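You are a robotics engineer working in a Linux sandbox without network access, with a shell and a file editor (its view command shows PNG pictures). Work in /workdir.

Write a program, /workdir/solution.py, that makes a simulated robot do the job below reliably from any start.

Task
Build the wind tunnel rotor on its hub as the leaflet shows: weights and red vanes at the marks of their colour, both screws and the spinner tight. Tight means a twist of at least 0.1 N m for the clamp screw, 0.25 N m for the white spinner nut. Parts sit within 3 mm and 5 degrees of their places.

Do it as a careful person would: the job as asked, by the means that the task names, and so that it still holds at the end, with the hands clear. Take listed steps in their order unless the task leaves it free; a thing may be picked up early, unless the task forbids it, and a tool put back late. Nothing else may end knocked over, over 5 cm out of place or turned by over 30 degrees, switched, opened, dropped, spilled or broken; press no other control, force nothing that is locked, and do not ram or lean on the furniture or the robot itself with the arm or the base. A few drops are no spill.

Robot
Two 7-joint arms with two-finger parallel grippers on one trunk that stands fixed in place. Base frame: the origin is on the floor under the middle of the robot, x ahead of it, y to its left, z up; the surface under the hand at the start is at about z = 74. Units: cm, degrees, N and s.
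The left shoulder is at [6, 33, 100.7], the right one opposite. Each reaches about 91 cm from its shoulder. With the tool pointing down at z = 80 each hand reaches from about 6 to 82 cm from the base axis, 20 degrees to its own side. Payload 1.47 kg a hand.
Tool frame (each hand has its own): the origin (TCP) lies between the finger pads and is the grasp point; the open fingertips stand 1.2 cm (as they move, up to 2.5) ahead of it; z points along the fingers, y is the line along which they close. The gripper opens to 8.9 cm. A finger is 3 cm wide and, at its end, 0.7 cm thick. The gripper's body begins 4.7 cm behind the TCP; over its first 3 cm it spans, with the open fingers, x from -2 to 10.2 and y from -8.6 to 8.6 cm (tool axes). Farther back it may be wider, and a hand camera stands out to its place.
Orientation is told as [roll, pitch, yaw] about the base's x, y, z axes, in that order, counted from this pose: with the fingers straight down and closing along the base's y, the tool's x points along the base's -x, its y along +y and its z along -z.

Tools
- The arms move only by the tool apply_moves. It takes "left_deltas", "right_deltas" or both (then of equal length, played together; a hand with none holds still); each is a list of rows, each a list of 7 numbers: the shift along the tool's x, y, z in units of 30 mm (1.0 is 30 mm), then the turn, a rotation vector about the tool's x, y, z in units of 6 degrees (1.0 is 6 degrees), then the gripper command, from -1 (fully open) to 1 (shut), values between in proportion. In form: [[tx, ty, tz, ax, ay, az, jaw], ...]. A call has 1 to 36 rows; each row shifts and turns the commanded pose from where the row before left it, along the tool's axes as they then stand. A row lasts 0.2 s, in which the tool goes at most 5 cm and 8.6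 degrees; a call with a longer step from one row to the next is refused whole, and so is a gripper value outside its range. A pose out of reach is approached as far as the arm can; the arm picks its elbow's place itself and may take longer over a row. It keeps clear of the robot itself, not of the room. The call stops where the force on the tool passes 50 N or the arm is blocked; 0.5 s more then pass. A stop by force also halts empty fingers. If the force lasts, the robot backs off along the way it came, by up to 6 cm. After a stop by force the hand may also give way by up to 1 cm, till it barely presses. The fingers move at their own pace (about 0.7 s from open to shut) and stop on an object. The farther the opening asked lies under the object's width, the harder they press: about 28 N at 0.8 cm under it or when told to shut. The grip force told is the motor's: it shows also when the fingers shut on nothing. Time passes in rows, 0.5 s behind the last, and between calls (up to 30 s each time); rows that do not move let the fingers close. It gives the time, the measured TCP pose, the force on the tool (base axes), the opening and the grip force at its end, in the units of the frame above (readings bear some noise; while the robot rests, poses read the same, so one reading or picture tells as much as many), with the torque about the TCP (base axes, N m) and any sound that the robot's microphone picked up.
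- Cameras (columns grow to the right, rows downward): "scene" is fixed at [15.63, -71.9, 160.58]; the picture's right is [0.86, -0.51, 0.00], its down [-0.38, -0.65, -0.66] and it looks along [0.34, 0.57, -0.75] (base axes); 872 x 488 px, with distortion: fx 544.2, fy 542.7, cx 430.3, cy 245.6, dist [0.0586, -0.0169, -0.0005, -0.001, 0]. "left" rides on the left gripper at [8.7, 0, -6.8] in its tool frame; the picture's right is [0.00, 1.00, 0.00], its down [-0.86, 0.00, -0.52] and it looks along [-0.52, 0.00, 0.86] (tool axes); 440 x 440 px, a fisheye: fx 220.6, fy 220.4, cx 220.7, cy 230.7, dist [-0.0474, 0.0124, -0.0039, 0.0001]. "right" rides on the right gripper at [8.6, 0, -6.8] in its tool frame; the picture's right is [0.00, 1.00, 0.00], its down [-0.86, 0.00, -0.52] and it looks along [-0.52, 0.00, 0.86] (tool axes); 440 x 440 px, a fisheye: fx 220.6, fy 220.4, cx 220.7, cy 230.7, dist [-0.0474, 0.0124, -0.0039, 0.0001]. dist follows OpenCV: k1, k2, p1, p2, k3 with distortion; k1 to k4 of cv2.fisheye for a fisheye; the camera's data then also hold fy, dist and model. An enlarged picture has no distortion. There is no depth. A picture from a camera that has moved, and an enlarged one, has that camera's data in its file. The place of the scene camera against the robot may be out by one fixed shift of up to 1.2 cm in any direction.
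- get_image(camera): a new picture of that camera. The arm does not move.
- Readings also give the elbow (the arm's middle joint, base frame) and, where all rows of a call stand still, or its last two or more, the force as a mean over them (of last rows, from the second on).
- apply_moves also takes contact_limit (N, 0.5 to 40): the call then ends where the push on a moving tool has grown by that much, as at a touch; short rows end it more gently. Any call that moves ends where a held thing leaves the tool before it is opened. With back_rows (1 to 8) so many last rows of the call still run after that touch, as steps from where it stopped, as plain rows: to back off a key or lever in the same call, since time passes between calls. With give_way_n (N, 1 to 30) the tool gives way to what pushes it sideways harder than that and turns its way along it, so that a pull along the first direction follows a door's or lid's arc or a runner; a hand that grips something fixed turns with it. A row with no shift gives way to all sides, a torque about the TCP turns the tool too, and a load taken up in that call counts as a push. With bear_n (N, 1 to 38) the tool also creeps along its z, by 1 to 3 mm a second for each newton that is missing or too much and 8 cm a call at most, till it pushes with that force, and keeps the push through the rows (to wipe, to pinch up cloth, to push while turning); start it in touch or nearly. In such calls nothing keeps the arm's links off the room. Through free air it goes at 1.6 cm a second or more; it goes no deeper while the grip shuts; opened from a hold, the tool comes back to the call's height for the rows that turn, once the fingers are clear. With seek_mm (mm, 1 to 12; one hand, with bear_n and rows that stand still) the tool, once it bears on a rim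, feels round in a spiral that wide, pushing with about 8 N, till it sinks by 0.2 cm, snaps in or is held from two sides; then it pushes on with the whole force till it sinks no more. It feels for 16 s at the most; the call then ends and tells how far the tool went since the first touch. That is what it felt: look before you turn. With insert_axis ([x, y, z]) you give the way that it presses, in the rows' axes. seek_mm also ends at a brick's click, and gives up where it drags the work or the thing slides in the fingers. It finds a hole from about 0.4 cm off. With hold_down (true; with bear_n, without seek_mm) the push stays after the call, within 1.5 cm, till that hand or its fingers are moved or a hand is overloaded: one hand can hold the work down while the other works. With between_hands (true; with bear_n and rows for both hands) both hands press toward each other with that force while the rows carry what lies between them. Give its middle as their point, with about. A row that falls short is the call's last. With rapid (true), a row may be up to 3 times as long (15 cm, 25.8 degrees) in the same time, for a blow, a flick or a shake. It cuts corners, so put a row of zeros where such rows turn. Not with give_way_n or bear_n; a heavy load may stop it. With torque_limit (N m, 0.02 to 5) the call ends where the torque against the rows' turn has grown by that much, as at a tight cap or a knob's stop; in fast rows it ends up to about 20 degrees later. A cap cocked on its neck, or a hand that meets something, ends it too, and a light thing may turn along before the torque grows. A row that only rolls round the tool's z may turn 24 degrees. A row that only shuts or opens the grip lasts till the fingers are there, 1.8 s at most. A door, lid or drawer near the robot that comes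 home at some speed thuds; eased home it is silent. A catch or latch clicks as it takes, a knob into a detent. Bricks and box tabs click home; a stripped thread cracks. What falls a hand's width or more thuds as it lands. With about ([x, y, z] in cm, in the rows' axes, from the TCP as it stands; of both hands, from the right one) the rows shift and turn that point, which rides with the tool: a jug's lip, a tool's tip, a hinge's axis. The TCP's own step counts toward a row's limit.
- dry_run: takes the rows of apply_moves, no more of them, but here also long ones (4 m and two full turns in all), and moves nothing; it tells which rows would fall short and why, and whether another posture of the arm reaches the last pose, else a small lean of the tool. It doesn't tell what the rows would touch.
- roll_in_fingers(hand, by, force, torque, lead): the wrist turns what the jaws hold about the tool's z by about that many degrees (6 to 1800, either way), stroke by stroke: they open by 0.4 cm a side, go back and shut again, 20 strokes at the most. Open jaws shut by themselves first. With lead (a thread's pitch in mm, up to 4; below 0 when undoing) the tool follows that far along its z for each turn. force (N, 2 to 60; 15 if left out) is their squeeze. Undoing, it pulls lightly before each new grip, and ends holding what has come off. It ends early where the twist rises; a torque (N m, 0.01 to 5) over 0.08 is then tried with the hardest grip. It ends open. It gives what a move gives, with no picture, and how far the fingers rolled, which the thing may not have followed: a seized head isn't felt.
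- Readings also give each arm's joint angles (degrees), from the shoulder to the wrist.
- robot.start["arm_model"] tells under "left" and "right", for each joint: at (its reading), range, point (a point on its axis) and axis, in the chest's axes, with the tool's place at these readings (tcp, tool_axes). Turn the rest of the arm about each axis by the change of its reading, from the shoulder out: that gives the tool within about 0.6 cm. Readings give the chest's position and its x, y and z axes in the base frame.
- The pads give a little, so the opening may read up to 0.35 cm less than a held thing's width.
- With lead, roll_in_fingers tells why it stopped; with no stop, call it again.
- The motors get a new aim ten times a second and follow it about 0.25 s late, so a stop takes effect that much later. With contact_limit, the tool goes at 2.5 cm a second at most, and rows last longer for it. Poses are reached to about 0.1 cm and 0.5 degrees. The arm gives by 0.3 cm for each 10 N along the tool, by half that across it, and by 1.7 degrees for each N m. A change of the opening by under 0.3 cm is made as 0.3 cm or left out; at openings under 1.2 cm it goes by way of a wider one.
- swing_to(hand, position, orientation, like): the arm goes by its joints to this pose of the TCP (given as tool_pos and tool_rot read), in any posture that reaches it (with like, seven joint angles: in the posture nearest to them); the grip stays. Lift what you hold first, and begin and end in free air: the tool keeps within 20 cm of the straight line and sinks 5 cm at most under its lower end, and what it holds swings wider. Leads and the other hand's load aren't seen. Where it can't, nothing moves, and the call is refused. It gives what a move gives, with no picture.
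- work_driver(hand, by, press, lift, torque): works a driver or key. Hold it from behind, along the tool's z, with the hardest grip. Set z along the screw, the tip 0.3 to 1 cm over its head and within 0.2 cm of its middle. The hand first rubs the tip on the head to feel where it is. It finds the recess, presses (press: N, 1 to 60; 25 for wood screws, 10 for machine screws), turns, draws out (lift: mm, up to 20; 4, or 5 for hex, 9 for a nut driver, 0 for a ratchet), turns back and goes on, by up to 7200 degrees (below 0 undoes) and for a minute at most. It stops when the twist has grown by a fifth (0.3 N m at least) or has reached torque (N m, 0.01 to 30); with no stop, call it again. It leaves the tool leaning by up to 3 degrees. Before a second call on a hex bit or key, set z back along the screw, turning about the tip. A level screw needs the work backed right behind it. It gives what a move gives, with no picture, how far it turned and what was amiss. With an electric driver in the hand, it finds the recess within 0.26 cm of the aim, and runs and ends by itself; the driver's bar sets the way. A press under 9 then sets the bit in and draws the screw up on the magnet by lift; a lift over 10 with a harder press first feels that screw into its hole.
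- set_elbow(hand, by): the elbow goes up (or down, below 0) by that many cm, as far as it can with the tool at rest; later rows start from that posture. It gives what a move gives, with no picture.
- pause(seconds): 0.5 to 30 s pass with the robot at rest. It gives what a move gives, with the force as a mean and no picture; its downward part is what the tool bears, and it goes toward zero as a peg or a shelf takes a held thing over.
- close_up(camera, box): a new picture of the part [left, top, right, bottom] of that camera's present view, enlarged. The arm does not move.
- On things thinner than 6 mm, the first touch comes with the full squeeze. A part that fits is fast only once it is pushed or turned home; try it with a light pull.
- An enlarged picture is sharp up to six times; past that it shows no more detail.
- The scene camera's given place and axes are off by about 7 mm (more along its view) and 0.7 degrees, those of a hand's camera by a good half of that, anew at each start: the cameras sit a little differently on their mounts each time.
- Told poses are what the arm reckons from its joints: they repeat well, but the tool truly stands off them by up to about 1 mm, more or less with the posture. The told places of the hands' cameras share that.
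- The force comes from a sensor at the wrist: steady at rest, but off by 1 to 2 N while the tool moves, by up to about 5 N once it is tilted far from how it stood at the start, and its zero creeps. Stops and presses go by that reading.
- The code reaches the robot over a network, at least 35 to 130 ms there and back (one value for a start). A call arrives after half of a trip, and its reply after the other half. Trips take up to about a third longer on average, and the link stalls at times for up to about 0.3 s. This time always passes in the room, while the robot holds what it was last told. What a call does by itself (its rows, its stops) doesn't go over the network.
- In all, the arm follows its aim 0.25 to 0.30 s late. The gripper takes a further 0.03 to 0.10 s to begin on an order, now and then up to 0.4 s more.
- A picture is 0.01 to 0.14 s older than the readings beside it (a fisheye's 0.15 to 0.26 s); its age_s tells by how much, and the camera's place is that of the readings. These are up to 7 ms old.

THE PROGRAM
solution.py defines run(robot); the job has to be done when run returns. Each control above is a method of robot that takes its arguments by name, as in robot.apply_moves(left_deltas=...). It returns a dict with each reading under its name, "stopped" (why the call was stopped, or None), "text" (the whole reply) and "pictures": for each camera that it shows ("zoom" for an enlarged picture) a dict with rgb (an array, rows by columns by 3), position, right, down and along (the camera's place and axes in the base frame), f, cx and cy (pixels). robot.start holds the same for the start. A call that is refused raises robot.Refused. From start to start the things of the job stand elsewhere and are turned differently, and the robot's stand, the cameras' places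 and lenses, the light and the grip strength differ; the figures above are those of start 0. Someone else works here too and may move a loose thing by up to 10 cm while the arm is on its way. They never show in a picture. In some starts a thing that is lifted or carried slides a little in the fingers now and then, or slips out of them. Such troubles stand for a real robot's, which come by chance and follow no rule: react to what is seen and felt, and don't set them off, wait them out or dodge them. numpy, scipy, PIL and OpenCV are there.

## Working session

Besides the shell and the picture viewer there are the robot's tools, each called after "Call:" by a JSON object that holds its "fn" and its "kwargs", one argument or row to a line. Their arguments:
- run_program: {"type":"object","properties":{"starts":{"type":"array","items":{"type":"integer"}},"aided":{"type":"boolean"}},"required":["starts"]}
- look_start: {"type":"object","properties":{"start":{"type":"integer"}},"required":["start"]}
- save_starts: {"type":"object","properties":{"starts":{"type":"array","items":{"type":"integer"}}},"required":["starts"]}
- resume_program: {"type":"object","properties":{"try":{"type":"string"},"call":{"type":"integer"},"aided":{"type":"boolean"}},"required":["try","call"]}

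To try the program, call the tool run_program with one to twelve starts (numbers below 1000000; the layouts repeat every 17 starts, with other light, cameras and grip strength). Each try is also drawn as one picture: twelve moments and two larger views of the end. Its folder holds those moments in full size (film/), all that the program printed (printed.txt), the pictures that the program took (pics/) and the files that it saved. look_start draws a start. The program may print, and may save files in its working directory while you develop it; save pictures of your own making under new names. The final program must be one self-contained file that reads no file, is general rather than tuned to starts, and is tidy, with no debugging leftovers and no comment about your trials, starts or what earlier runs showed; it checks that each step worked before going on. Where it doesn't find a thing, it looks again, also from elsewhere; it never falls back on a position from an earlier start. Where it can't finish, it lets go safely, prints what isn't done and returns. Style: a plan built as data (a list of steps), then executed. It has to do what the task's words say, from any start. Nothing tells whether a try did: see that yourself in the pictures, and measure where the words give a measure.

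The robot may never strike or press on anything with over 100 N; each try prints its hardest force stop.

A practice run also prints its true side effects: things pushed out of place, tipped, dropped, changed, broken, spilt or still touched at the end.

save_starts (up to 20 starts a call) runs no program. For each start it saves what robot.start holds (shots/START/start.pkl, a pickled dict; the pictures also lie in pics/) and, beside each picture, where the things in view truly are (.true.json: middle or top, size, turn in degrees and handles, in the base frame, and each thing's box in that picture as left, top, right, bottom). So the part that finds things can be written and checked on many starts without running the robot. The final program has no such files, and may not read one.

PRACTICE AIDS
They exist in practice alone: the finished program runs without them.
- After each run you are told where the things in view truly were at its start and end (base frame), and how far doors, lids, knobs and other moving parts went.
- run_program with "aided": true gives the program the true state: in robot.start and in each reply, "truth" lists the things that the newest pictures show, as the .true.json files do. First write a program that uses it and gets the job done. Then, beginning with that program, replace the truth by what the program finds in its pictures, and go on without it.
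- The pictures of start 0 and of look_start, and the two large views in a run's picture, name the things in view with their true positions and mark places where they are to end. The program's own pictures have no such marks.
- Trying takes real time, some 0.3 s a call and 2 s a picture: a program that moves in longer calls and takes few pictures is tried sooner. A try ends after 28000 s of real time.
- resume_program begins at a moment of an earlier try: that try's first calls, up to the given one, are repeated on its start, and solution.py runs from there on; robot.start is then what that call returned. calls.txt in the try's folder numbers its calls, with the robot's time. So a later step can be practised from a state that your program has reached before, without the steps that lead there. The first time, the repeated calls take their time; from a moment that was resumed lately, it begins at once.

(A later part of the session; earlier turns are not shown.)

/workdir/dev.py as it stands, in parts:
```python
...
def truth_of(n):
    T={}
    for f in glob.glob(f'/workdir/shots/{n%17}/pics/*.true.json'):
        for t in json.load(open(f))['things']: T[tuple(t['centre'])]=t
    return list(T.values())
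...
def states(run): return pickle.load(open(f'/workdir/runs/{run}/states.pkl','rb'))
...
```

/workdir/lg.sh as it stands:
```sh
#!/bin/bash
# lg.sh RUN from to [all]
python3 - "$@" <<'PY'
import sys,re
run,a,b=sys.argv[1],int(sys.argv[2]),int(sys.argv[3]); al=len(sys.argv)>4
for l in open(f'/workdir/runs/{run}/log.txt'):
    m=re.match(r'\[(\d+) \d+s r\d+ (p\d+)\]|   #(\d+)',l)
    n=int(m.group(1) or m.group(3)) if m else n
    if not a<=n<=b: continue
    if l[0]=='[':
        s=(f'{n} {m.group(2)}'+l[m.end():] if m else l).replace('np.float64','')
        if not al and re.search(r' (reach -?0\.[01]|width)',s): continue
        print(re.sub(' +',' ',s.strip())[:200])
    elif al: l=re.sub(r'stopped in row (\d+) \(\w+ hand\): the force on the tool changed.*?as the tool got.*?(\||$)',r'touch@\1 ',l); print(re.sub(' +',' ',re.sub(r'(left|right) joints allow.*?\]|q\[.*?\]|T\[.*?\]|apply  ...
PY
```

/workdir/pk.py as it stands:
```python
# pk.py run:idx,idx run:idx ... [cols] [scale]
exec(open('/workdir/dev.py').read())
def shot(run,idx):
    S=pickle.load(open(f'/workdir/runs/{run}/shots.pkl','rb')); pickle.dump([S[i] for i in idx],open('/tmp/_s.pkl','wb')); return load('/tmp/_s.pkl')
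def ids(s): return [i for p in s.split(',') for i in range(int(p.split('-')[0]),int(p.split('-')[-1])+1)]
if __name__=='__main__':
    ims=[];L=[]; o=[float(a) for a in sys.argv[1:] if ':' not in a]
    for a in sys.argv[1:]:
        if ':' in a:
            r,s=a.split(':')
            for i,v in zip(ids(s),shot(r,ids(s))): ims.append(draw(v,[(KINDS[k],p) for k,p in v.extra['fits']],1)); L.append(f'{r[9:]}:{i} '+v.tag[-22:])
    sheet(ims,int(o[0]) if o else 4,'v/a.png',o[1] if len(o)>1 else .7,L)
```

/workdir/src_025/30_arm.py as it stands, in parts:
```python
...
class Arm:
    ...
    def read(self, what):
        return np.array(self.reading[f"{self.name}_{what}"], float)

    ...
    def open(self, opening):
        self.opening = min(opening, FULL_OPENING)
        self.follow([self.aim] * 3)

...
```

View /workdir/v/a.png

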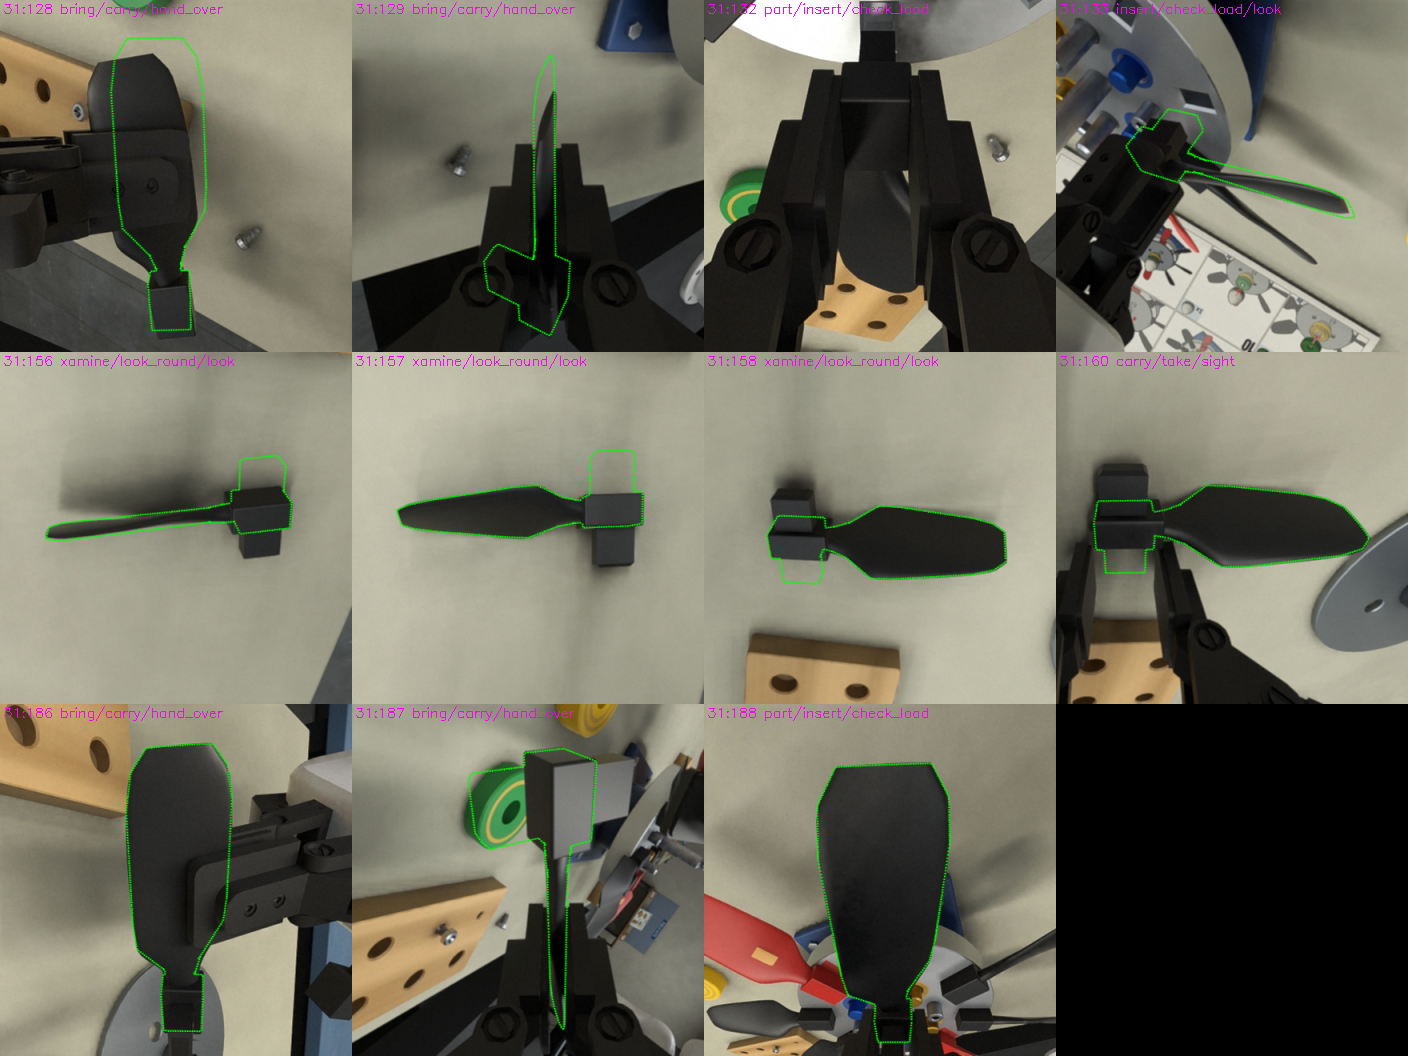

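```bash
cd /workdir; ./lg.sh 025_start23 222 262 a | cut -c1-190; grep TROUBLE runs/025_start23/log.txt
```

```text
 #222 l 6 p[57.15 -13.31 90.92] r[-0.1 -0.3 20.5] F[-0.1 0.0 -0.8] w1.96 g0.1 
 #223 l 31 p[32.9 44.93 114.17] r[-0.2 0.2 -159.9] F[-0.3 0.2 -0.9] w0.0 g22.9 
 #224 swing l 0 p[32.97 45.01 114.04] r[0.2 0.0 -160.0] F[-0.2 0.0 -0.6] w0.0 g22.3 
 #225 l 31 p[57.68 -13.05 86.5] r[0.2 -0.3 35.8] F[-0.4 0.3 -0.9] w0.0 g23.2 
 #226 l 2 p[57.71 -13.14 86.75] r[0.0 0.2 35.3] F[-0.4 0.4 -0.7] w0.0 g22.8 
 #227 l 13 contact_limit: 4.0 p[57.72 -13.17 84.26] r[0.0 0.2 35.3] F[-0.5 0.1 0.3] w0.0 g22.0 touch@12 touch@12
227 p58 height brass weight -0.02
 #228 l 5 p[57.66 -13.13 91.75] r[0.1 0.2 35.2] F[-0.2 0.2 -0.6] w0.0 g22.8 
228 p58 STEP fit brass weight 2
228 p58 route brass weight [46.1 22.01 75.4 ] [('right', 1.4, (2.3))]
 #229 l 29 p[32.87 45.05 113.9] r[0.3 -0.1 -159.9] F[-0.1 0.2 -0.6] w0.0 g22.7 
 #230 r 29 p[46.49 22.14 86.11] r[0.1 -0.1 3.7] F[0.5 0.2 0.4] w2.6 g0.1 
231 p59 sight brass weight [-0.21 0.07] 1.68 0.79
 #232 r 17 contact_limit: 4.0 p[46.21 22.06 78.4] r[0.0 0.0 2.2] F[0.4 0.5 0.2] w2.6 g0.1 
232 p59 reach -0.04 [ 0.09 -0.03 0.04]
233 p60 sight brass weight [-0.04 -0.01] 2.43 0.82
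 #234 r 3 p[46.21 22.06 78.42] r[0.0 0.0 2.2] F[0.3 0.4 0.2] w1.4 g27.5 
234 p60 width 1.40 1.40
 #235 r 5 contact_limit: 25 p[46.27 22.08 79.89] r[0.0 0.0 2.2] F[0.4 0.1 -0.5] w1.4 g28.5 
 #236 r 36 p[62.86 -13.35 86.9] r[0.0 0.2 -24.2] F[0.1 0.0 -0.2] w1.4 g27.9 
 #237 r 1 p[62.85 -13.35 86.93] r[0.0 0.2 -24.2] F[0.2 0.3 -0.1] w1.4 g28.0 
238 p61 load [0.1 0.1 0.22] 0.00 0.76
238 p61 load2 [-0.56 0.01 1.43] 16.61 0.87 0
 #239 r 4 p[61.63 -12.88 86.85] r[0.3 -17.1 -25.7] F[15.6 -1.8 -0.4] w1.4 g28.1 
 #240 r 1 contact_limit: 1 p[61.63 -12.88 86.85] r[0.3 -17.1 -25.6] F[0.6 0.2 0.2] w1.4 g28.0 touch@1 touch@1
240 p61 TROUBLE fit brass weight 2 the right arm met something on its way
 #241 r 5 contact_limit: 25 p[61.61 -12.88 88.36] r[0.3 -17.0 -25.6] F[0.0 0.5 -0.5] w1.4 g27.6 
 #242 r 36 p[72.73 -26.09 83.52] r[-9.9 -9.1 85.7] F[0.3 0.6 -0.4] w1.36 g27.6 
 #243 r 9 p[74.61 -28.31 83.5] r[0.2 -16.7 45.1] F[0.2 0.3 -0.5] w1.36 g28.3 
 #244 r 16 contact_limit: 4.0 p[74.63 -28.39 78.82] r[-0.3 -16.7 44.8] F[0.1 0.5 0.3] w1.36 g28.7 touch@16 touch@16
 #245 r 3 p[74.63 -28.39 78.82] r[-0.3 -16.7 44.8] F[0.0 0.6 0.1] w1.96 g0.1 
 #246 r 5 p[73.05 -29.92 85.97] r[-0.3 -16.7 44.9] F[0.5 0.3 0.3] w1.96 g0.0 
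246 p61 STEP fit brass weight 2
 #247 r 9 p[76.18 -26.85 82.04] r[0.0 -0.3 94.8] F[0.2 0.1 0.2] w8.83 g0.0 
 #248 r 1 p[76.17 -26.86 82.06] r[-0.1 -0.4 94.7] F[0.2 0.1 -0.1] w8.83 g0.1 
 #250 r 4 p[75.48 -18.95 82.57] r[-0.2 15.2 94.9] F[0.1 0.2 0.3] w8.83 g0.0 
 #251 r 1 p[75.47 -18.96 82.53] r[-0.1 15.1 94.9] F[0.1 0.1 -0.1] w8.83 g0.0 
 #253 r 29 p[75.86 -27.23 81.99] r[0.0 -0.1 -85.1] F[0.0 0.6 0.4] w8.83 g0.1 
 #254 r 1 p[75.86 -27.23 81.98] r[0.0 -0.1 -85.2] F[-0.1 0.3 -0.1] w8.83 g0.0 
255 p64 examined brass weight [ 76. -27.05 74.7 ] [-0.62 -0.64 0.7 ] 0.00 0.50
255 p64 route brass weight [ 75.38 -27.69 75.4 ] [('right', 1.4, 2.5)]
 #256 r 28 p[75.15 -28.09 86.01] r[0.1 -0.1 55.9] F[0.1 0.6 -0.2] w2.56 g0.1 
257 p65 sight brass weight [-0.01 0. ] 0.91 0.70
 #258 r 17 contact_limit: 4.0 p[75.16 -28.01 78.47] r[0.1 -0.1 56.9] F[-0.1 0.5 0.2] w2.56 g0.1 
258 p65 reach 0.03 [-0.02 0.01 -0.03]
259 p66 sight brass weight [0.02 0.04] 2.26 0.87
 #260 r 3 p[75.16 -28.01 78.49] r[0.1 -0.1 56.9] F[0.4 0.2 0.3] w1.4 g27.9 
260 p66 width 1.40 1.40
 #261 r 5 contact_limit: 25 p[75.18 -28.05 80.03] r[0.1 -0.1 56.9] F[-0.2 0.4 -0.5] w1.4 g27.6 
 #262 r 20 p[62.96 -13.44 87.15] r[-0.1 -0.1 155.4] F[0.4 0.5 -0.4] w1.4 g27.6 
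[240 471s r512 p61] TROUBLE fit brass weight 2 the right arm met something on its way
[525 1106s r1158 p109] TROUBLE fit black vane 6 the right forearm has no room on the way to the black vane
[624 1348s r1467 p131] TROUBLE fit screw 1 the screw did not stay in its hole
[651 1404s r1523 p138] TROUBLE fit screw 2 the screw did not stay in its hole
```

```bash
cd /workdir; grep -B60 "load2" runs/02[1-5]_start*/log.txt | grep -E " load | load2" | awk '/load2/{print prev; print $0} {prev=$0}' | sed 's/runs.//; s/.log.txt.//; s/ [0-9]*s r[0-9]*//' | cut -c1-120; echo; grep -h " load \[" runs/025_start*/log.txt | awk '{print $NF}' | sort -n | head -20 | tr '\n' ' '; echo; grep -h " handover " runs/02[45]_start*/log.txt | awk '{print $NF}' | sort -n | head -20 | tr '\n' ' '
```

```text
021_start0[576 p124] load [-0.07 -0.17  0.14] 0.00 0.76
021_start0[580 p125] load2 [ 0.02 -0.18  0.06] 0.24 0.60 1
021_start0[593 p127] load [-0.08 -0.15  0.21] 0.00 0.84
021_start0[593 p127] load2 [ 0.3  -0.15  0.19] 1.69 0.86 0
021_start10[568 p121] load [ 0.14 -0.23  0.03] 0.00 0.67
021_start10[572 p122] load2 [-0.13 -0.23 -0.02] 1.28 0.63 1
021_start12[267 p61] load [-0.08  0.05  0.08] 0.00 0.39
021_start12[271 p62] load2 [-0.02 -0.04  0.15] 3.55 0.65 1
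021_start12[289 p65] load [ 0.   -0.02  0.01] 0.00 0.21
021_start12[294 p66] load2 [-0.04 -0.01  0.73] 1.95 0.79 1
021_start12[699 p158] load [-0.07 -0.18  0.01] 0.00 0.41
021_start12[703 p159] load2 [-0.02 -0.18  0.47] 0.14 0.65 1
024_start11[387 p84] load [-0.    0.15  0.12] 0.00 0.74
024_start11[391 p85] load2 [-0.01  0.16  0.13] 0.78 0.64 1
024_start11[543 p113] load [0.01 0.1  0.2 ] 0.00 0.86
024_start11[547 p114] load2 [0.   0.1  0.07] 0.51 0.74 1
024_start11[659 p137] load [-0.14  0.05  0.2 ] 0.00 0.75
024_start11[663 p138] load2 [-0.19  0.07  0.16] 0.47 0.75 1
024_start11[768 p159] load [-0.13  0.06  0.16] 0.00 0.86
024_start11[773 p160] load2 [-0.11  0.03  0.06] 1.98 0.80 1
024_start15[483 p95] load [ 0.01 -0.02 -0.01] 0.00 0.32
024_start15[487 p96] load2 [-0.01 -0.02  0.15] 0.47 0.68 1
024_start15[519 p102] load [-0.13  0.13  0.07] 0.00 0.37
024_start15[519 p102] load2 [ 0.05 -0.05  0.36] 7.51 0.84 0
024_start15[544 p105] load [ 0.07 -0.03  0.42] 0.00 0.76
024_start15[548 p106] load2 [ 0.1  -0.05  0.57] 0.75 0.58 1
024_start15[640 p126] load [-0.02 -0.    0.27] 0.00 0.89
024_start15[644 p127] load2 [-0.02 -0.    0.35] 0.10 0.58 1
024_start16[518 p107] load [-0.18 -0.14  0.01] 0.00 0.43
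024_start16[522 p108] load2 [-0.2  -0.02 -0.13] 2.20 0.36 1
024_start3[627 p137] load [-0.13  0.02  0.17] 0.00 0.93
024_start3[631 p138] load2 [-0.11  0.01  0.07] 0.00 0.73 1
024_start6[656 p155] load [-0.08  0.06  0.2 ] 0.00 0.84
024_start6[660 p156] load2 [-0.08  0.06  0.2 ] 0.41 0.85 1
024_start6[779 p187] load [-0.13  0.01  0.18] 0.00 0.81
024_start6[783 p188] load2 [-0.02  0.01  0.16] 0.45 0.63 1
024_start6[795 p190] load [-0.   -0.13  0.25] 0.00 0.82
024_start6[799 p191] load2 [-0.04 -0.14  0.14] 0.30 0.68 1
024_start6[812 p193] load [-0.09 -0.1   0.2 ] 0.00 0.81
024_start6[812 p193] load2 [ 0.06 -0.12  0.27] 0.82 0.75 0
024_start7[362 p77] load [-0.03  0.07  0.06] 0.00 0.41
024_start7[367 p78] load2 [ 0.03 -0.04  0.29] 2.51 0.73 1
024_start7[566 p120] load [-0.04 -0.03  0.27] 0.00 0.82
024_start7[566 p120] load2 [-0.03 -0.04  0.07] 2.50 0.92 0
024_start7[609 p128] load [ 0.02 -0.01  0.07] 0.00 0.19
024_start7[613 p129] load2 [0.32 0.05 0.23] 2.87 0.79 1
024_start7[942 p224] load [-0.19  0.05 -0.09] 0.00 0.42
024_start7[946 p225] load2 [ 0.01  0.03 -0.09] 1.14 0.62 1
025_start17[419 p96] load [ 0.18  0.02 -0.19] 0.00 0.85
025_start17[419 p96] load2 [ 0.19  0.02 -0.21] 0.25 0.86 0
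025_start17[609 p133] load [ 0.04 -0.18 -0.06] 0.00 0.66
025_start17[613 p134] load2 [ 0.21 -0.18 -0.02] 0.87 0.69 1
025_start17[623 p136] load [ 0.19 -0.16  0.1 ] 0.00 0.56
025_start17[623 p136] load2 [ 0.35 -0.16  0.1 ] 0.60 0.64 0
025_start18[626 p148] load [-0.09  0.08 -0.01] 0.00 0.45
025_start18[630 p149] load2 [-0.01  0.01  0.41] 1.75 0.62 1
025_start18[862 p200] load [ 0.09 -0.04  0.45] 0.00 0.77
025_start18[862 p200] load2 [ 0.39 -0.04  0.07] 1.58 0.87 0
025_start19[510 p99] load [-0.17  0.15  0.13] 0.00 0.36
025_start19[510 p99] load2 [-0.04  0.01  0.26] 8.05 0.91 0
025_start22[413 p93] load [-0.03  0.01  0.29] 0.00 0.77
025_start22[418 p94] load2 [-0.03  0.    0.17] 1.82 0.75 1
025_start22[493 p112] load [ 0.17 -0.11  0.03] 0.00 0.41
025_start22[497 p113] load2 [0.28 0.01 0.2 ] 6.59 0.81 1
025_start22[709 p156] load [0.12 0.01 0.29] 0.69 0.71
025_start22[713 p157] load2 [ 0.15 -0.    0.19] 1.44 0.55 1
025_start22[814 p178] load [ 0.07 -0.2   0.09] 0.00 0.76
025_start22[818 p179] load2 [ 0.24 -0.21  0.11] 0.75 0.78 1
025_start22[831 p181] load [ 0.18 -0.15  0.11] 0.00 0.80
025_start22[831 p181] load2 [ 0.29 -0.15  0.09] 0.43 0.87 0
025_start23[238 p61] load [0.1  0.1  0.22] 0.00 0.76
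025_start23[238 p61] load2 [-0.56  0.01  1.43] 16.61 0.87 0
025_start23[503 p104] load [-0.05  0.03  0.26] 0.00 0.81
025_start23[507 p105] load2 [-0.06  0.03  0.06] 2.00 0.83 1
025_start23[682 p147] load [-0.01  0.01  0.2 ] 0.00 0.75
025_start23[686 p148] load2 [-0.16  0.01  0.3 ] 0.54 0.62 1
025_start23[707 p152] load [-0.06 -0.1   0.15] 0.00 0.72
025_start23[707 p152] load2 [ 0.42 -0.12  0.12] 2.13 0.82 0
025_start24[730 p167] load [ 0.05 -0.13  0.19] 0.00 0.81
025_start24[734 p168] load2 [ 0.   -0.14  0.17] 0.23 0.58 1
025_start26[571 p124] load [-0.04 -0.13  0.14] 0.00 0.57
025_start26[575 p125] load2 [ 0.1  -0.13  0.11] 0.60 0.55 1
025_start27[604 p126] load [-0.09  0.15  0.1 ] 0.00 0.44
025_start27[608 p127] load2 [ 0.34  0.26 -0.04] 0.04 0.73 1
025_start27[621 p129] load [ 0.07  0.17 -0.02] 0.00 0.72
025_start27[625 p130] load2 [0.14 0.2  0.04] 0.86 0.62 1
025_start30[667 p133] load [0.09 0.08 0.17] 0.00 0.72
025_start30[667 p133] load2 [0.05 0.08 0.18] 0.16 0.71 0
025_start31[581 p133] load [0.08 0.02 0.09] 0.00 0.20
025_start31[585 p134] load2 [-0.04 -0.    0.97] 0.10 0.24 1

0.20 0.36 0.41 0.44 0.45 0.50 0.52 0.56 0.57 0.57 0.57 0.58 0.59 0.60 0.60 0.61 0.62 0.62 0.65 0.65 
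0.26 0.38 0.41 0.43 0.43 0.48 0.49 0.50 0.50 0.53 0.57 0.59 0.61 0.61 0.61 0.62 0.62 0.63 0.63 0.64 
```

```bash
cd /workdir; ./lg.sh 025_start24 362 400 a | cut -c1-170; grep TROUBLE runs/025_start{17,18,19,22,24,25,26,27,30}/log.txt | sed 's/runs.//; s/.log.txt.//; s/ [0-9]*s r[0-9]*//' | cut -c1-150
```

```text
 #362 l 29 p[63.8 18.97 92.56] r[0.1 0.1 -109.8] F[0.4 -0.5 0.6] w8.88 g0.0 
 #363 l 1 p[63.79 18.96 92.53] r[0.0 0.1 -109.9] F[0.2 -0.4 0.7] w8.88 g0.1 
364 p80 examined clamp disc [61.15 12.81 75.05] [0.02 0.09 0.15] 0.81 0.76
364 p80 route clamp disc [61.17 12.9 75.2 ] [('left', 3.8, 0.5)]
 #365 l 5 p[61.18 13.04 84.65] r[-0.4 -0.7 -80.0] F[0.1 -0.2 0.3] w4.96 g0.1 
366 p81 sight clamp disc [ 0. -0.09] 0.04 0.92
 #367 l 16 contact_limit: 4.0 p[61.17 12.83 77.28] r[-0.4 -0.7 -80.0] F[0.4 -0.2 0.4] w4.96 g0.1 
367 p81 reach 0.04 [ 0. -0.01 -0.04]
368 p82 sight clamp disc [ 0.27 -0.36] 0.32 0.10
 #369 l 4 p[61.23 12.94 84.73] r[-0.7 -0.4 -80.0] F[0.3 -0.4 0.6] w4.96 g0.1 
370 p83 sight clamp disc [ 0.31 -0.46] 2.67 0.06
370 p83 TROUBLE fit black vane 1 the clamp disc is not where it was
370 p83 STEP fit black vane 1
 #371 l 33 p[58.47 6.58 92.91] r[-0.1 0.0 69.9] F[0.4 -0.2 0.5] w8.88 g0.1 
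 #372 l 1 p[58.46 6.58 92.9] r[-0.1 -0.1 70.0] F[0.4 -0.2 0.5] w8.88 g0.1 
 #374 l 7 p[63.5 20.3 95.13] r[-0.1 15.0 69.9] F[0.3 0.0 0.4] w8.88 g0.0 
 #375 l 1 p[63.48 20.28 95.09] r[0.0 14.9 69.9] F[0.3 -0.1 0.4] w8.88 g0.0 
 #377 l 29 p[63.83 19.0 92.73] r[-0.2 0.0 -110.1] F[0.3 -0.2 0.5] w8.88 g0.0 
 #378 l 1 p[63.83 18.99 92.73] r[-0.2 0.0 -110.2] F[0.2 -0.1 0.5] w8.88 g0.1 
379 p86 examined clamp disc [61.17 12.81 75.2 ] [ 3.49 -5.15 0.09] 0.85 0.79
379 p86 route clamp disc [64.66 7.66 75.3 ] [('right', 3.8, 1.3)]
 #380 l 19 p[32.99 45.0 114.01] r[0.1 0.2 -159.8] F[0.2 -0.3 0.6] w8.88 g0.2 
 #381 swing l 0 p[33.0 44.99 114.03] r[0.1 0.1 -159.8] F[0.6 0.0 0.8] w8.88 g0.1 
 #382 r 27 p[64.54 7.65 84.89] r[-0.5 -0.8 100.0] F[0.3 0.0 -0.4] w5.01 g0.0 
383 p87 sight clamp disc [-0.02 0.11] 0.04 0.74
 #384 r 18 contact_limit: 4.0 p[64.64 7.75 77.37] r[-0.5 -0.8 100.0] F[0.2 0.7 0.1] w5.01 g0.1 
384 p87 reach 0.03 [-0.01 -0.02 -0.03]
385 p88 sight clamp disc [-0.07 0.05] 0.73 0.69
 #386 r 3 p[64.66 7.77 77.44] r[-0.5 -0.5 100.1] F[0.2 -0.3 2.4] w3.81 g27.3 
386 p88 width 3.81 3.80
 #387 r 5 contact_limit: 25 p[64.66 7.69 78.9] r[-0.6 -0.5 100.0] F[0.5 0.4 -3.2] w3.81 g27.4 
387 p88 no clear way -0.67
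 #388 r 36 p[65.64 8.63 78.82] r[-0.6 -0.6 100.0] F[0.2 0.4 -2.9] w3.81 g28.3 right hand out of reach approached as far as the arm can: row 2 (row 2: the arm is stretched
 #389 r 19 p[52.19 3.02 85.81] r[-2.9 -3.3 110.5] F[0.5 0.6 0.0] w0.0 g20.3 stopped in row 10 (right hand): the held thing left the tool; the commanded pose is now the me
389 p88 TROUBLE fit black vane 1 the clamp disc slipped out of the right hand
 #390 r 5 p[51.99 2.51 93.24] r[-2.9 -3.3 110.5] F[0.6 -0.1 -0.7] w0.0 g21.2 
390 p88 STEP fit black vane 1
390 p88 route green ring [46.22 9.67 74.65] [('left', 5.35, 7.8)]
 #391 r 22 p[33.03 -45.05 114.01] r[-0.1 0.1 159.9] F[0.5 0.4 -0.2] w0.0 g21.3 
 #392 l 20 p[43.48 12.64 83.31] r[-0.1 -30.2 -46.4] F[0.4 0.4 0.8] w6.36 g0.1 
393 p89 sight green ring [-0.05 0.06] 0.78 0.84
 #394 l 16 contact_limit: 4.0 p[45.99 10.05 77.19] r[0.0 -29.7 -47.4] F[0.1 0.2 1.0] w6.36 g0.0 touch@16 touch@16
394 p89 reach 0.32 [-0.11 0.09 -0.32]
395 p90 sight green ring [ 0. -0.12] 0.62 0.75
 #396 l 3 p[46.04 10.04 77.41] r[0.3 -30.0 -47.4] F[0.7 0.9 4.2] w5.35 g27.8 
396 p90 width 5.35 5.35
 #397 l 5 contact_limit: 25 p[45.98 10.05 78.68] r[0.0 -29.8 -47.3] F[0.2 0.1 -0.5] w5.35 g28.2 
 #398 l 18 p[36.01 12.35 81.1] r[0.1 -30.0 -104.8] F[0.3 0.0 0.3] w5.35 g27.2 
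 #399 l 16 contact_limit: 4.0 p[36.04 12.33 77.38] r[0.1 -30.0 -105.0] F[0.5 0.3 0.1] w5.35 g27.1 touch@12 touch@12
 #400 l 3 p[36.06 12.34 77.37] r[0.2 -30.0 -105.3] F[0.3 0.1 0.6] w5.91 g0.1 
025_start18[445 p109] TROUBLE fit red vane 1 the red vane slipped out of the right hand
025_start18[691 p160] TROUBLE fit black vane 6 the black vane slipped out of the left hand
025_start19[593 p117] TROUBLE fit screw 2 the fingers closed to 0.0 cm, which is not the screw's width
025_start19[632 p130] TROUBLE fit screw 2 the fingers closed to 0.0 cm, which is not the screw's width
025_start19[682 p144] TROUBLE fit screw 2 the fingers closed to 0.0 cm, which is not the screw's width
025_start19[703 p151] TROUBLE fit screw 2 the screw is not where it was
025_start22[347 p73] TROUBLE fit red vane 1 the red vane slipped out of the right hand
025_start22[376 p83] TROUBLE fit red vane 1 the red vane is not where it was
025_start22[443 p99] TROUBLE fit red vane 2 the red vane slipped out of the right hand
025_start24[370 p83] TROUBLE fit black vane 1 the clamp disc is not where it was
025_start24[389 p88] TROUBLE fit black vane 1 the clamp disc slipped out of the right hand
```

```bash
cd /workdir; grep -h "stock" runs/025_start19/log.txt | cut -c1-400; ./lg.sh 025_start19 540 740 | grep -i screw | head -40; grep -H "examined screw\|examined dowel" runs/02[1-5]_start*/log.txt | grep -v start29 | grep -v 025_start19 | sed 's/runs.//; s/.log.txt.//; s/ [0-9]*s r[0-9]*//' | cut -c1-150
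```

```text
[150 223s r316 p45] stock stand:0.62 drive:1.00 leafl:0.52 clamp:0.86 rack:0.74 tray:0.59 yello:0.81 green:1.00 red v:0.88 red v:0.87 black:0.78 black:0.77 black:0.76 black:0.74 black:0.90 black:0.76 spinn:0.78 blue :0.81 blue :0.53 brass:0.84 brass:0.66 dowel:0.59 dowel:0.83 screw:0.64 screw:0.83
564 p108 STEP fit screw 1
564 p108 route screw [42.88 32.16 75.9 ] [('left', 1.08, (2.5))]
566 p109 sight screw [-0.1 0.11] 0.12 1.00
568 p110 sight screw [-0.07 0.04] 0.00 0.78
574 p111 insert screw 0.01 [ 1.6 -0.3 -1.1] [-0.05 -0.03]
577 p112 sight screw [-0.06 0.09] 0.02 1.00
577 p112 STEP fit screw 2
588 p115 examined screw [ 49.04 -21.14 74.46] [-0.39 3.32 2.6 ] 75.00 0.37
588 p115 route screw [ 48.65 -17.82 77.06] [('right', 1.08, 2.5)]
590 p116 sight screw [0.01 0.07] 0.11 0.59
592 p117 sight screw [-0.05 0.23] 2.64 0.60
594 p117 STEP fit screw 2
603 p120 examined screw [ 48.66 -17.76 77.06] [ 0.64 -0.95 -0.53] 73.92 0.32
622 p126 examined screw [60.88 -0.57 77.06] [1.26 0.86 5.75] 75.00 0.68
622 p126 route screw [62.14 0.29 82.81] [('left', 1.08, 3.6)]
625 p127 sight screw [-0.12 0.16] 0.60 0.44
627 p128 sight screw [0.22 0.5 ] 3.24 0.37
629 p129 sight screw [-0.06 -0.09] 0.34 0.39
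631 p130 sight screw [0.79 0.26] 1.95 0.50
633 p130 STEP fit screw 2
644 p133 examined screw [61.95 0.37 82.81] [ 2.06 0.99 -1.72] 75.00 0.33
666 p139 examined screw [ 47.93 -16.08 77.06] [ 0.92 -1.71 0. ] 75.00 0.31
677 p142 examined screw [61.31 -0.62 78.36] [-0.13 0.3 4.45] 75.00 0.63
677 p142 route screw [61.18 -0.32 82.81] [('right', 0.58, 2.9), ('left', 1.08, 4.3)]
679 p143 sight screw [ 0.2 -0.12] 0.98 0.71
681 p144 sight screw [0.16 0.05] 0.46 0.67
683 p144 STEP fit screw 2
692 p147 examined screw [61.37 -0.43 82.81] [-2.18 -0.28 -1.72] 75.00 0.37
701 p150 examined screw [59.2 -0.71 81.09] [1.8 0.19 1.72] 75.00 0.75
701 p150 route screw [61. -0.51 82.81] [('right', 1.08, 13.1)]
703 p151 sight screw [-0.78 -0.63] 0.27 0.43
703 p151 TROUBLE fit screw 2 the screw is not where it was
703 p151 STEP fit screw 2
712 p154 examined screw [61. -0.51 82.81] [0.1 0.23 0. ] 75.00 0.34
731 p160 examined screw [43.46 27.98 75.9 ] [-2.36 -2.84 -0.2 ] 75.35 0.15
740 p163 examined screw [39.58 18.96 74.46] [-0.15 0.3 0. ] 75.00 0.92
740 p163 route screw [39.44 19.26 74.46] [('left', 0.58, (0.3)), ('right', 1.08, 4.3)]
021_start1[462 p121] examined dowel pin [38.23 15.92 76.8 ] [0.25 0.18 0.  ] 0.00 0.25
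021_start1[480 p127] examined dowel pin [38.52 16.07 76.8 ] [0.   0.04 0.  ] 0.00 0.24
021_start1[574 p156] examined dowel pin [37.41 20.17 76.8 ] [0.07 0.02 0.  ] 0.00 0.26
021_start1[592 p162] examined dowel pin [37.45 20.16 76.8 ] [0.02 0.03 0.  ] 0.00 0.25
021_start8[485 p113] examined screw [ 45.53 -10.18  74.46] [0.04 0.05 0.  ] 75.00 0.91
021_start8[502 p118] examined screw [45.36 -9.95 74.46] [ 0.23 -0.4   0.  ] 75.00 0.91
021_start8[520 p123] examined screw [ 45.48 -10.37  74.46] [ 0.52 -0.5   0.  ] 75.00 0.94
021_start8[535 p128] examined screw [ 45.99 -10.91  74.46] [-0.06 -0.3   0.  ] 75.00 0.93
021_start8[551 p133] examined screw [ 46.08 -11.36  74.46] [-0.03 -0.23  0.  ] 75.00 0.94
024_start14[332 p84] examined dowel pin [48.32 21.22 76.2 ] [-0.02 -0.04 -0.08] 0.98 0.44
024_start14[462 p109] examined screw [45.76 -1.65 74.46] [ 0.08 -0.03  0.  ] 75.00 0.92
024_start14[636 p144] examined screw [45.07 -0.04 74.43] [-0.08  0.02  0.03] 75.00 0.77
024_start14[645 p147] examined screw [44.99 -0.03 74.46] [-0.02  0.01  0.  ] 75.00 0.90
024_start14[654 p150] examined screw [44.97 -0.02 74.46] [0.   0.03 0.  ] 75.00 0.85
024_start14[663 p153] examined screw [44.97  0.01 74.46] [ 0.01 -0.03  0.  ] 75.00 0.88
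024_start14[672 p156] examined screw [44.98 -0.02 74.46] [0.01 0.01 0.  ] 75.00 0.85
024_start14[681 p159] examined screw [44.99 -0.01 74.46] [-0.01  0.01  0.  ] 75.00 0.84
024_start16[571 p117] examined screw [31.06  8.44 74.46] [-0.19 -0.3   0.  ] 75.00 0.82
024_start16[592 p122] examined screw [ 34.08 -12.93  74.47] [-0.02  0.02 -0.01] 75.00 0.90
024_start3[411 p88] examined screw [37.73 -8.39 74.46] [-0.13 -0.04  0.  ] 75.00 0.89
024_start3[541 p114] examined screw [41.    1.98 74.39] [-0.02 -0.14  0.07] 75.00 0.94
024_start3[570 p121] examined screw [44.02  3.04 74.25] [-0.03  0.23  0.21] 75.00 0.86
024_start6[370 p99] examined dowel pin [47.53 16.98 76.2 ] [-0.1  -0.16 -0.  ] 0.00 0.94
024_start6[390 p104] examined dowel pin [57.25  0.28 76.22] [-5.21  1.11 -1.62] 90.00 0.36
024_start6[403 p108] examined dowel pin [51.96  1.91 74.6 ] [-0.39 -0.24  0.  ] 90.00 0.77
024_start6[720 p171] examined screw [45.36  3.24 74.46] [ 0.04 -0.14  0.  ] 75.00 0.90
024_start7[476 p103] examined screw [39.22  6.45 74.46] [-0.01 -0.07  0.  ] 75.00 0.90
024_start7[659 p138] examined screw [40.03 11.07 74.49] [-0.06  0.02 -0.03] 75.00 0.83
024_start8[408 p87] examined screw [ 45.57 -10.12  74.46] [-0.06 -0.06  0.  ] 75.00 0.86
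024_start8[584 p122] examined screw [42.96 -6.01 74.41] [ 0.03 -0.16  0.05] 75.00 0.76
025_start18[288 p67] examined dowel pin [80.16 52.61 74.6 ] [1.96 2.12 1.6 ] 0.00 0.02
025_start22[745 p160] examined screw [48.19  6.53 74.46] [-0.06  0.08  0.  ] 75.00 0.78
025_start23[600 p125] examined screw [45.5   3.06 74.46] [-0.08  0.03  0.  ] 75.00 0.94
025_start23[634 p134] examined screw [60.43 -7.08 82.6 ] [-0.13  0.07  0.  ] 0.00 0.93
025_start23[663 p141] examined screw [ 60.18 -14.27  82.6 ] [-0.09  0.08  0.  ] 0.00 0.91
025_start24[483 p110] examined screw [39.3   6.47 74.46] [ 0.01 -0.06  0.  ] 75.00 0.86
025_start24[664 p149] examined screw [55.01 12.98 74.45] [ 0.09 -0.03  0.01] 75.00 0.83
025_start25[405 p89] examined screw [ 45.54 -10.04  74.46] [-0.02 -0.09  0.  ] 75.00 0.82
025_start25[602 p126] examined screw [44.06  6.02 74.44] [-0.05 -0.07  0.02] 75.00 0.85
025_start31[534 p122] examined screw [45.94 -1.8  74.46] [-0.04  0.07  0.  ] 75.00 0.88
```

```bash
cd /workdir; cat t17.py; python3 - <<'E'
exec(open('dev.py').read())
for t in truth_of(2): print(t['name'],t['centre'])
E
python3 pk.py 025_start19:112-114,123-125,147-149,160-162 6 0.6
```

```text
# replay of the stock detection of runs
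exec(open('dev.py').read())
import resource
for run in sys.argv[1:]:
    S=states(run); w=workplace(run,min(k for k in S if k!='start')); n=int(run.split('start')[1])
    vs=[v for v in load(f'runs/{run}/shots.pkl')[:42] if 'scan' in v.tag]; t0=time.process_time()
    known=[t for t in w.things if t.kind in (HUB,STAND_KIND,DRIVER)]
    known+=spot(Survey(vs[:5],*AREA).find_bench(),LEAFLET,1,[])
    Sv=Survey(vs[5:],*AREA,known).find_bench()
    for kind,count in STOCK:
        missing=count-sum(t.kind is kind for t in known); known+=spot(Sv,kind,missing,known) if missing else []
    ref=world_of(n%17)
    def s(t):
        e=min([norm((t.middle-r.middle)[:2]) for r in ref if r.kind is t.kind],default=99)
        return t.kind.name[:3]+'%d'%(100*t.quality)+('!(%.0f,%.0f e%.1f)'%(*t.middle[:2],e) if e>.7 else '')
    print(run,len(known),' '.join(map(s,known[1:])),'cpu%d'%(time.process_time()-t0),'MB',resource.getrusage(0).ru_maxrss//1000)
brass balance weight [46.3, 46.2, 75.4]
brass balance weight [35.4, 28.1, 75.4]
blue balance weight [31.8, 39.3, 75.4]
blue balance weight [53.6, 19.0, 75.4]
steel dowel pin [41.2, 47.4, 76.2]
steel dowel pin [42.0, 36.4, 76.8]
black rotor vane [62.0, -20.5, 76.6]
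black rotor vane [74.4, -18.6, 76.6]
red gauge vane [53.7, -21.7, 76.6]
black rotor vane [50.8, -7.0, 75.1]
black rotor vane [76.2, -2.1, 75.1]
black rotor vane [57.8, -21.1, 76.6]
red gauge vane [70.3, -19.2, 76.6]
black rotor vane [49.5, -22.4, 76.6]
rotor clamp disc [66.3, 24.7, 75.0]
yellow power ring [64.5, 45.4, 74.9]
```

View /workdir/v/a.png

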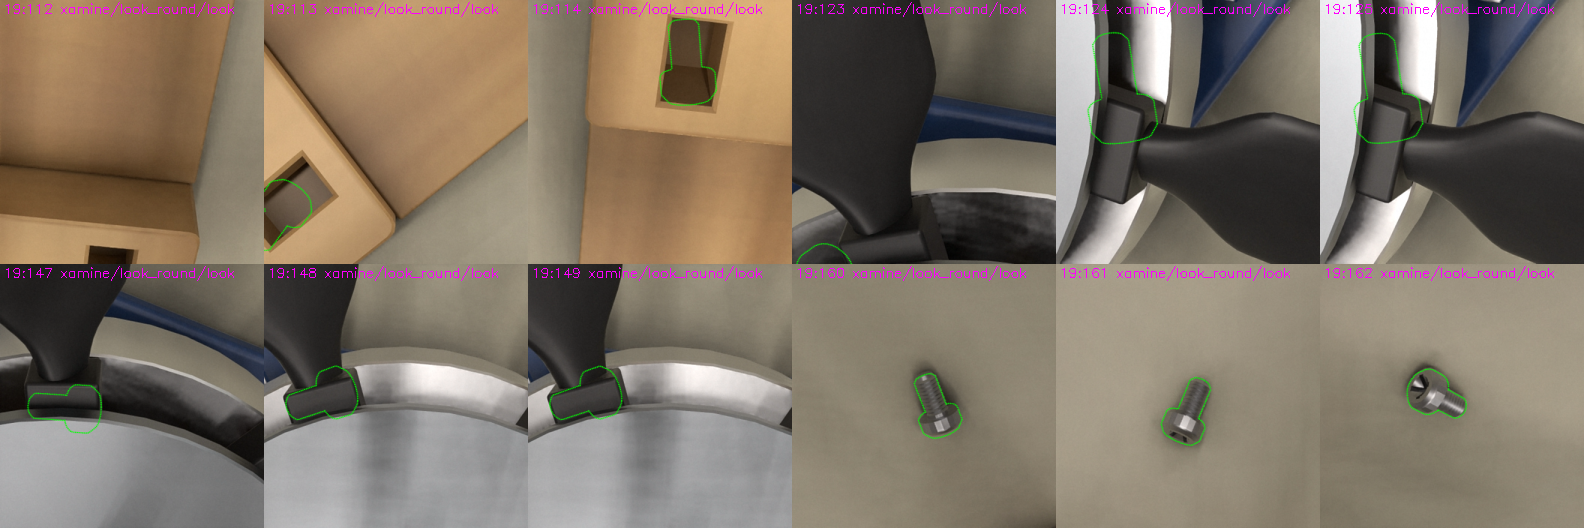

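```bash
cd /workdir; python3 - <<'E'
exec(open('dev.py').read())
S=states('025_start19')
for k in sorted(k for k in S if k!='start'):
    print(k,[(np.round(t[1][:3,3],1),round(t[3],2),t[4]) for t in S[k]['things'] if t[0]=='screw'])
E
./lg.sh 025_start19 577 590 a | cut -c1-150
```

```text
150 [(array([42.9, 32.2, 75.1]), 0.64, True), (array([ 49.1, -21.9,  74.3]), 0.83, False)]
173 [(array([42.9, 32.2, 75.1]), 0.64, True), (array([ 49.1, -21.9,  74.3]), 0.83, False)]
195 [(array([42.9, 32.2, 75.1]), 0.64, True), (array([ 49.1, -21.9,  74.3]), 0.83, False)]
214 [(array([42.9, 32.2, 75.1]), 0.64, True), (array([ 49.1, -21.9,  74.3]), 0.83, False)]
234 [(array([42.9, 32.2, 75.1]), 0.64, True), (array([ 49.1, -21.9,  74.3]), 0.83, False)]
277 [(array([42.9, 32.2, 75.1]), 0.64, True), (array([ 49.1, -21.9,  74.3]), 0.83, False)]
323 [(array([42.9, 32.2, 75.1]), 0.64, True), (array([ 49.1, -21.9,  74.3]), 0.83, False)]
342 [(array([42.9, 32.2, 75.1]), 0.64, True), (array([ 49.1, -21.9,  74.3]), 0.83, False)]
363 [(array([42.9, 32.2, 75.1]), 0.64, True), (array([ 49.1, -21.9,  74.3]), 0.83, False)]
422 [(array([42.9, 32.2, 75.1]), 0.64, True), (array([ 49.1, -21.9,  74.3]), 0.83, False)]
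461 [(array([42.9, 32.2, 75.1]), 0.64, True), (array([ 49.1, -21.9,  74.3]), 0.83, False)]
485 [(array([42.9, 32.2, 75.1]), 0.64, True), (array([ 49.1, -21.9,  74.3]), 0.83, False)]
502 [(array([42.9, 32.2, 75.1]), 0.64, True), (array([ 49.1, -21.9,  74.3]), 0.83, False)]
517 [(array([42.9, 32.2, 75.1]), 0.64, True), (array([ 49.1, -21.9,  74.3]), 0.83, False)]
534 [(array([42.9, 32.2, 75.1]), 0.64, True), (array([ 49.1, -21.9,  74.3]), 0.83, False)]
564 [(array([42.9, 32.2, 75.1]), 0.64, True), (array([ 49.1, -21.9,  74.3]), 0.83, False)]
577 [(array([56.5, 10.1, 81.8]), 0.64, False), (array([ 49.1, -21.9,  74.3]), 0.83, False)]
594 [(array([56.5, 10.1, 81.8]), 0.64, False), (array([ 48.4, -17.1,  76.9]), 0.37, False)]
633 [(array([56.5, 10.1, 81.8]), 0.64, False), (array([62.3,  1. , 82.6]), 0.68, False)]
683 [(array([56.5, 10.1, 81.8]), 0.64, False), (array([60.7, -0.7, 82.6]), 0.63, False)]
703 [(array([56.5, 10.1, 81.8]), 0.64, False), (array([61.6, -0.1, 82.6]), 0.75, False)]
766 [(array([56.5, 10.1, 81.8]), 0.64, False), (array([57.5,  3. , 81.8]), 0.92, False)]
806 [(array([56.5, 10.1, 81.8]), 0.64, False), (array([57.5,  3. , 81.8]), 0.92, False)]
815 [(array([56.5, 10.1, 81.8]), 0.64, False), (array([57.5,  3. , 81.8]), 0.92, False)]
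833 [(array([56.5, 10.1, 81.8]), 0.64, False), (array([57.5,  3. , 81.8]), 0.92, False)]
852 [(array([56.5, 10.1, 81.8]), 0.64, False), (array([57.5,  3. , 81.8]), 0.92, False)]
871 [(array([56.5, 10.1, 81.8]), 0.64, False), (array([57.5,  3. , 81.8]), 0.92, False)]
887 [(array([56.5, 10.1, 81.8]), 0.64, False), (array([57.5,  3. , 81.8]), 0.92, False)]
577 p112 sight screw [-0.06 0.09] 0.02 1.00
577 p112 STEP fit screw 2
 #578 l 23 p[33.14 44.96 114.05] r[0.0 -0.2 -160.0] F[1.8 -0.3 -1.2] w1.64 g0.1 
 #579 swing l 0 p[33.01 44.95 114.01] r[0.0 0.1 -160.0] F[1.4 -0.7 -1.2] w1.64 g0.1 
 #580 r 16 p[49.05 -21.14 81.61] r[0.0 0.1 105.4] F[0.4 -0.5 -0.3] w8.88 g0.0 
 #581 r 1 p[49.04 -21.19 81.62] r[-0.1 0.1 105.4] F[0.4 -0.4 -0.2] w8.88 g0.0 
 #583 r 7 p[42.59 -17.52 82.09] r[-0.1 14.9 150.3] F[0.3 -0.4 -0.2] w8.88 g0.0 
 #584 r 1 p[42.62 -17.5 82.1] r[-0.1 14.9 150.2] F[0.3 -0.2 -0.2] w8.88 g0.0 
 #586 r 19 p[49.04 -21.04 81.64] r[0.2 -0.1 -74.6] F[0.6 -0.4 0.0] w8.88 g0.0 
 #587 r 1 p[49.03 -21.04 81.64] r[0.2 -0.1 -74.6] F[0.5 -0.6 0.0] w8.88 g0.2 
588 p115 examined screw [ 49.04 -21.14 74.46] [-0.39 3.32 2.6 ] 75.00 0.37
588 p115 route screw [ 48.65 -17.82 77.06] [('right', 1.08, 2.5)]
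 #589 r 4 p[48.67 -17.86 86.89] r[0.0 -0.1 -68.9] F[0.4 -0.7 0.0] w2.04 g0.0 
590 p116 sight screw [0.01 0.07] 0.11 0.59
```

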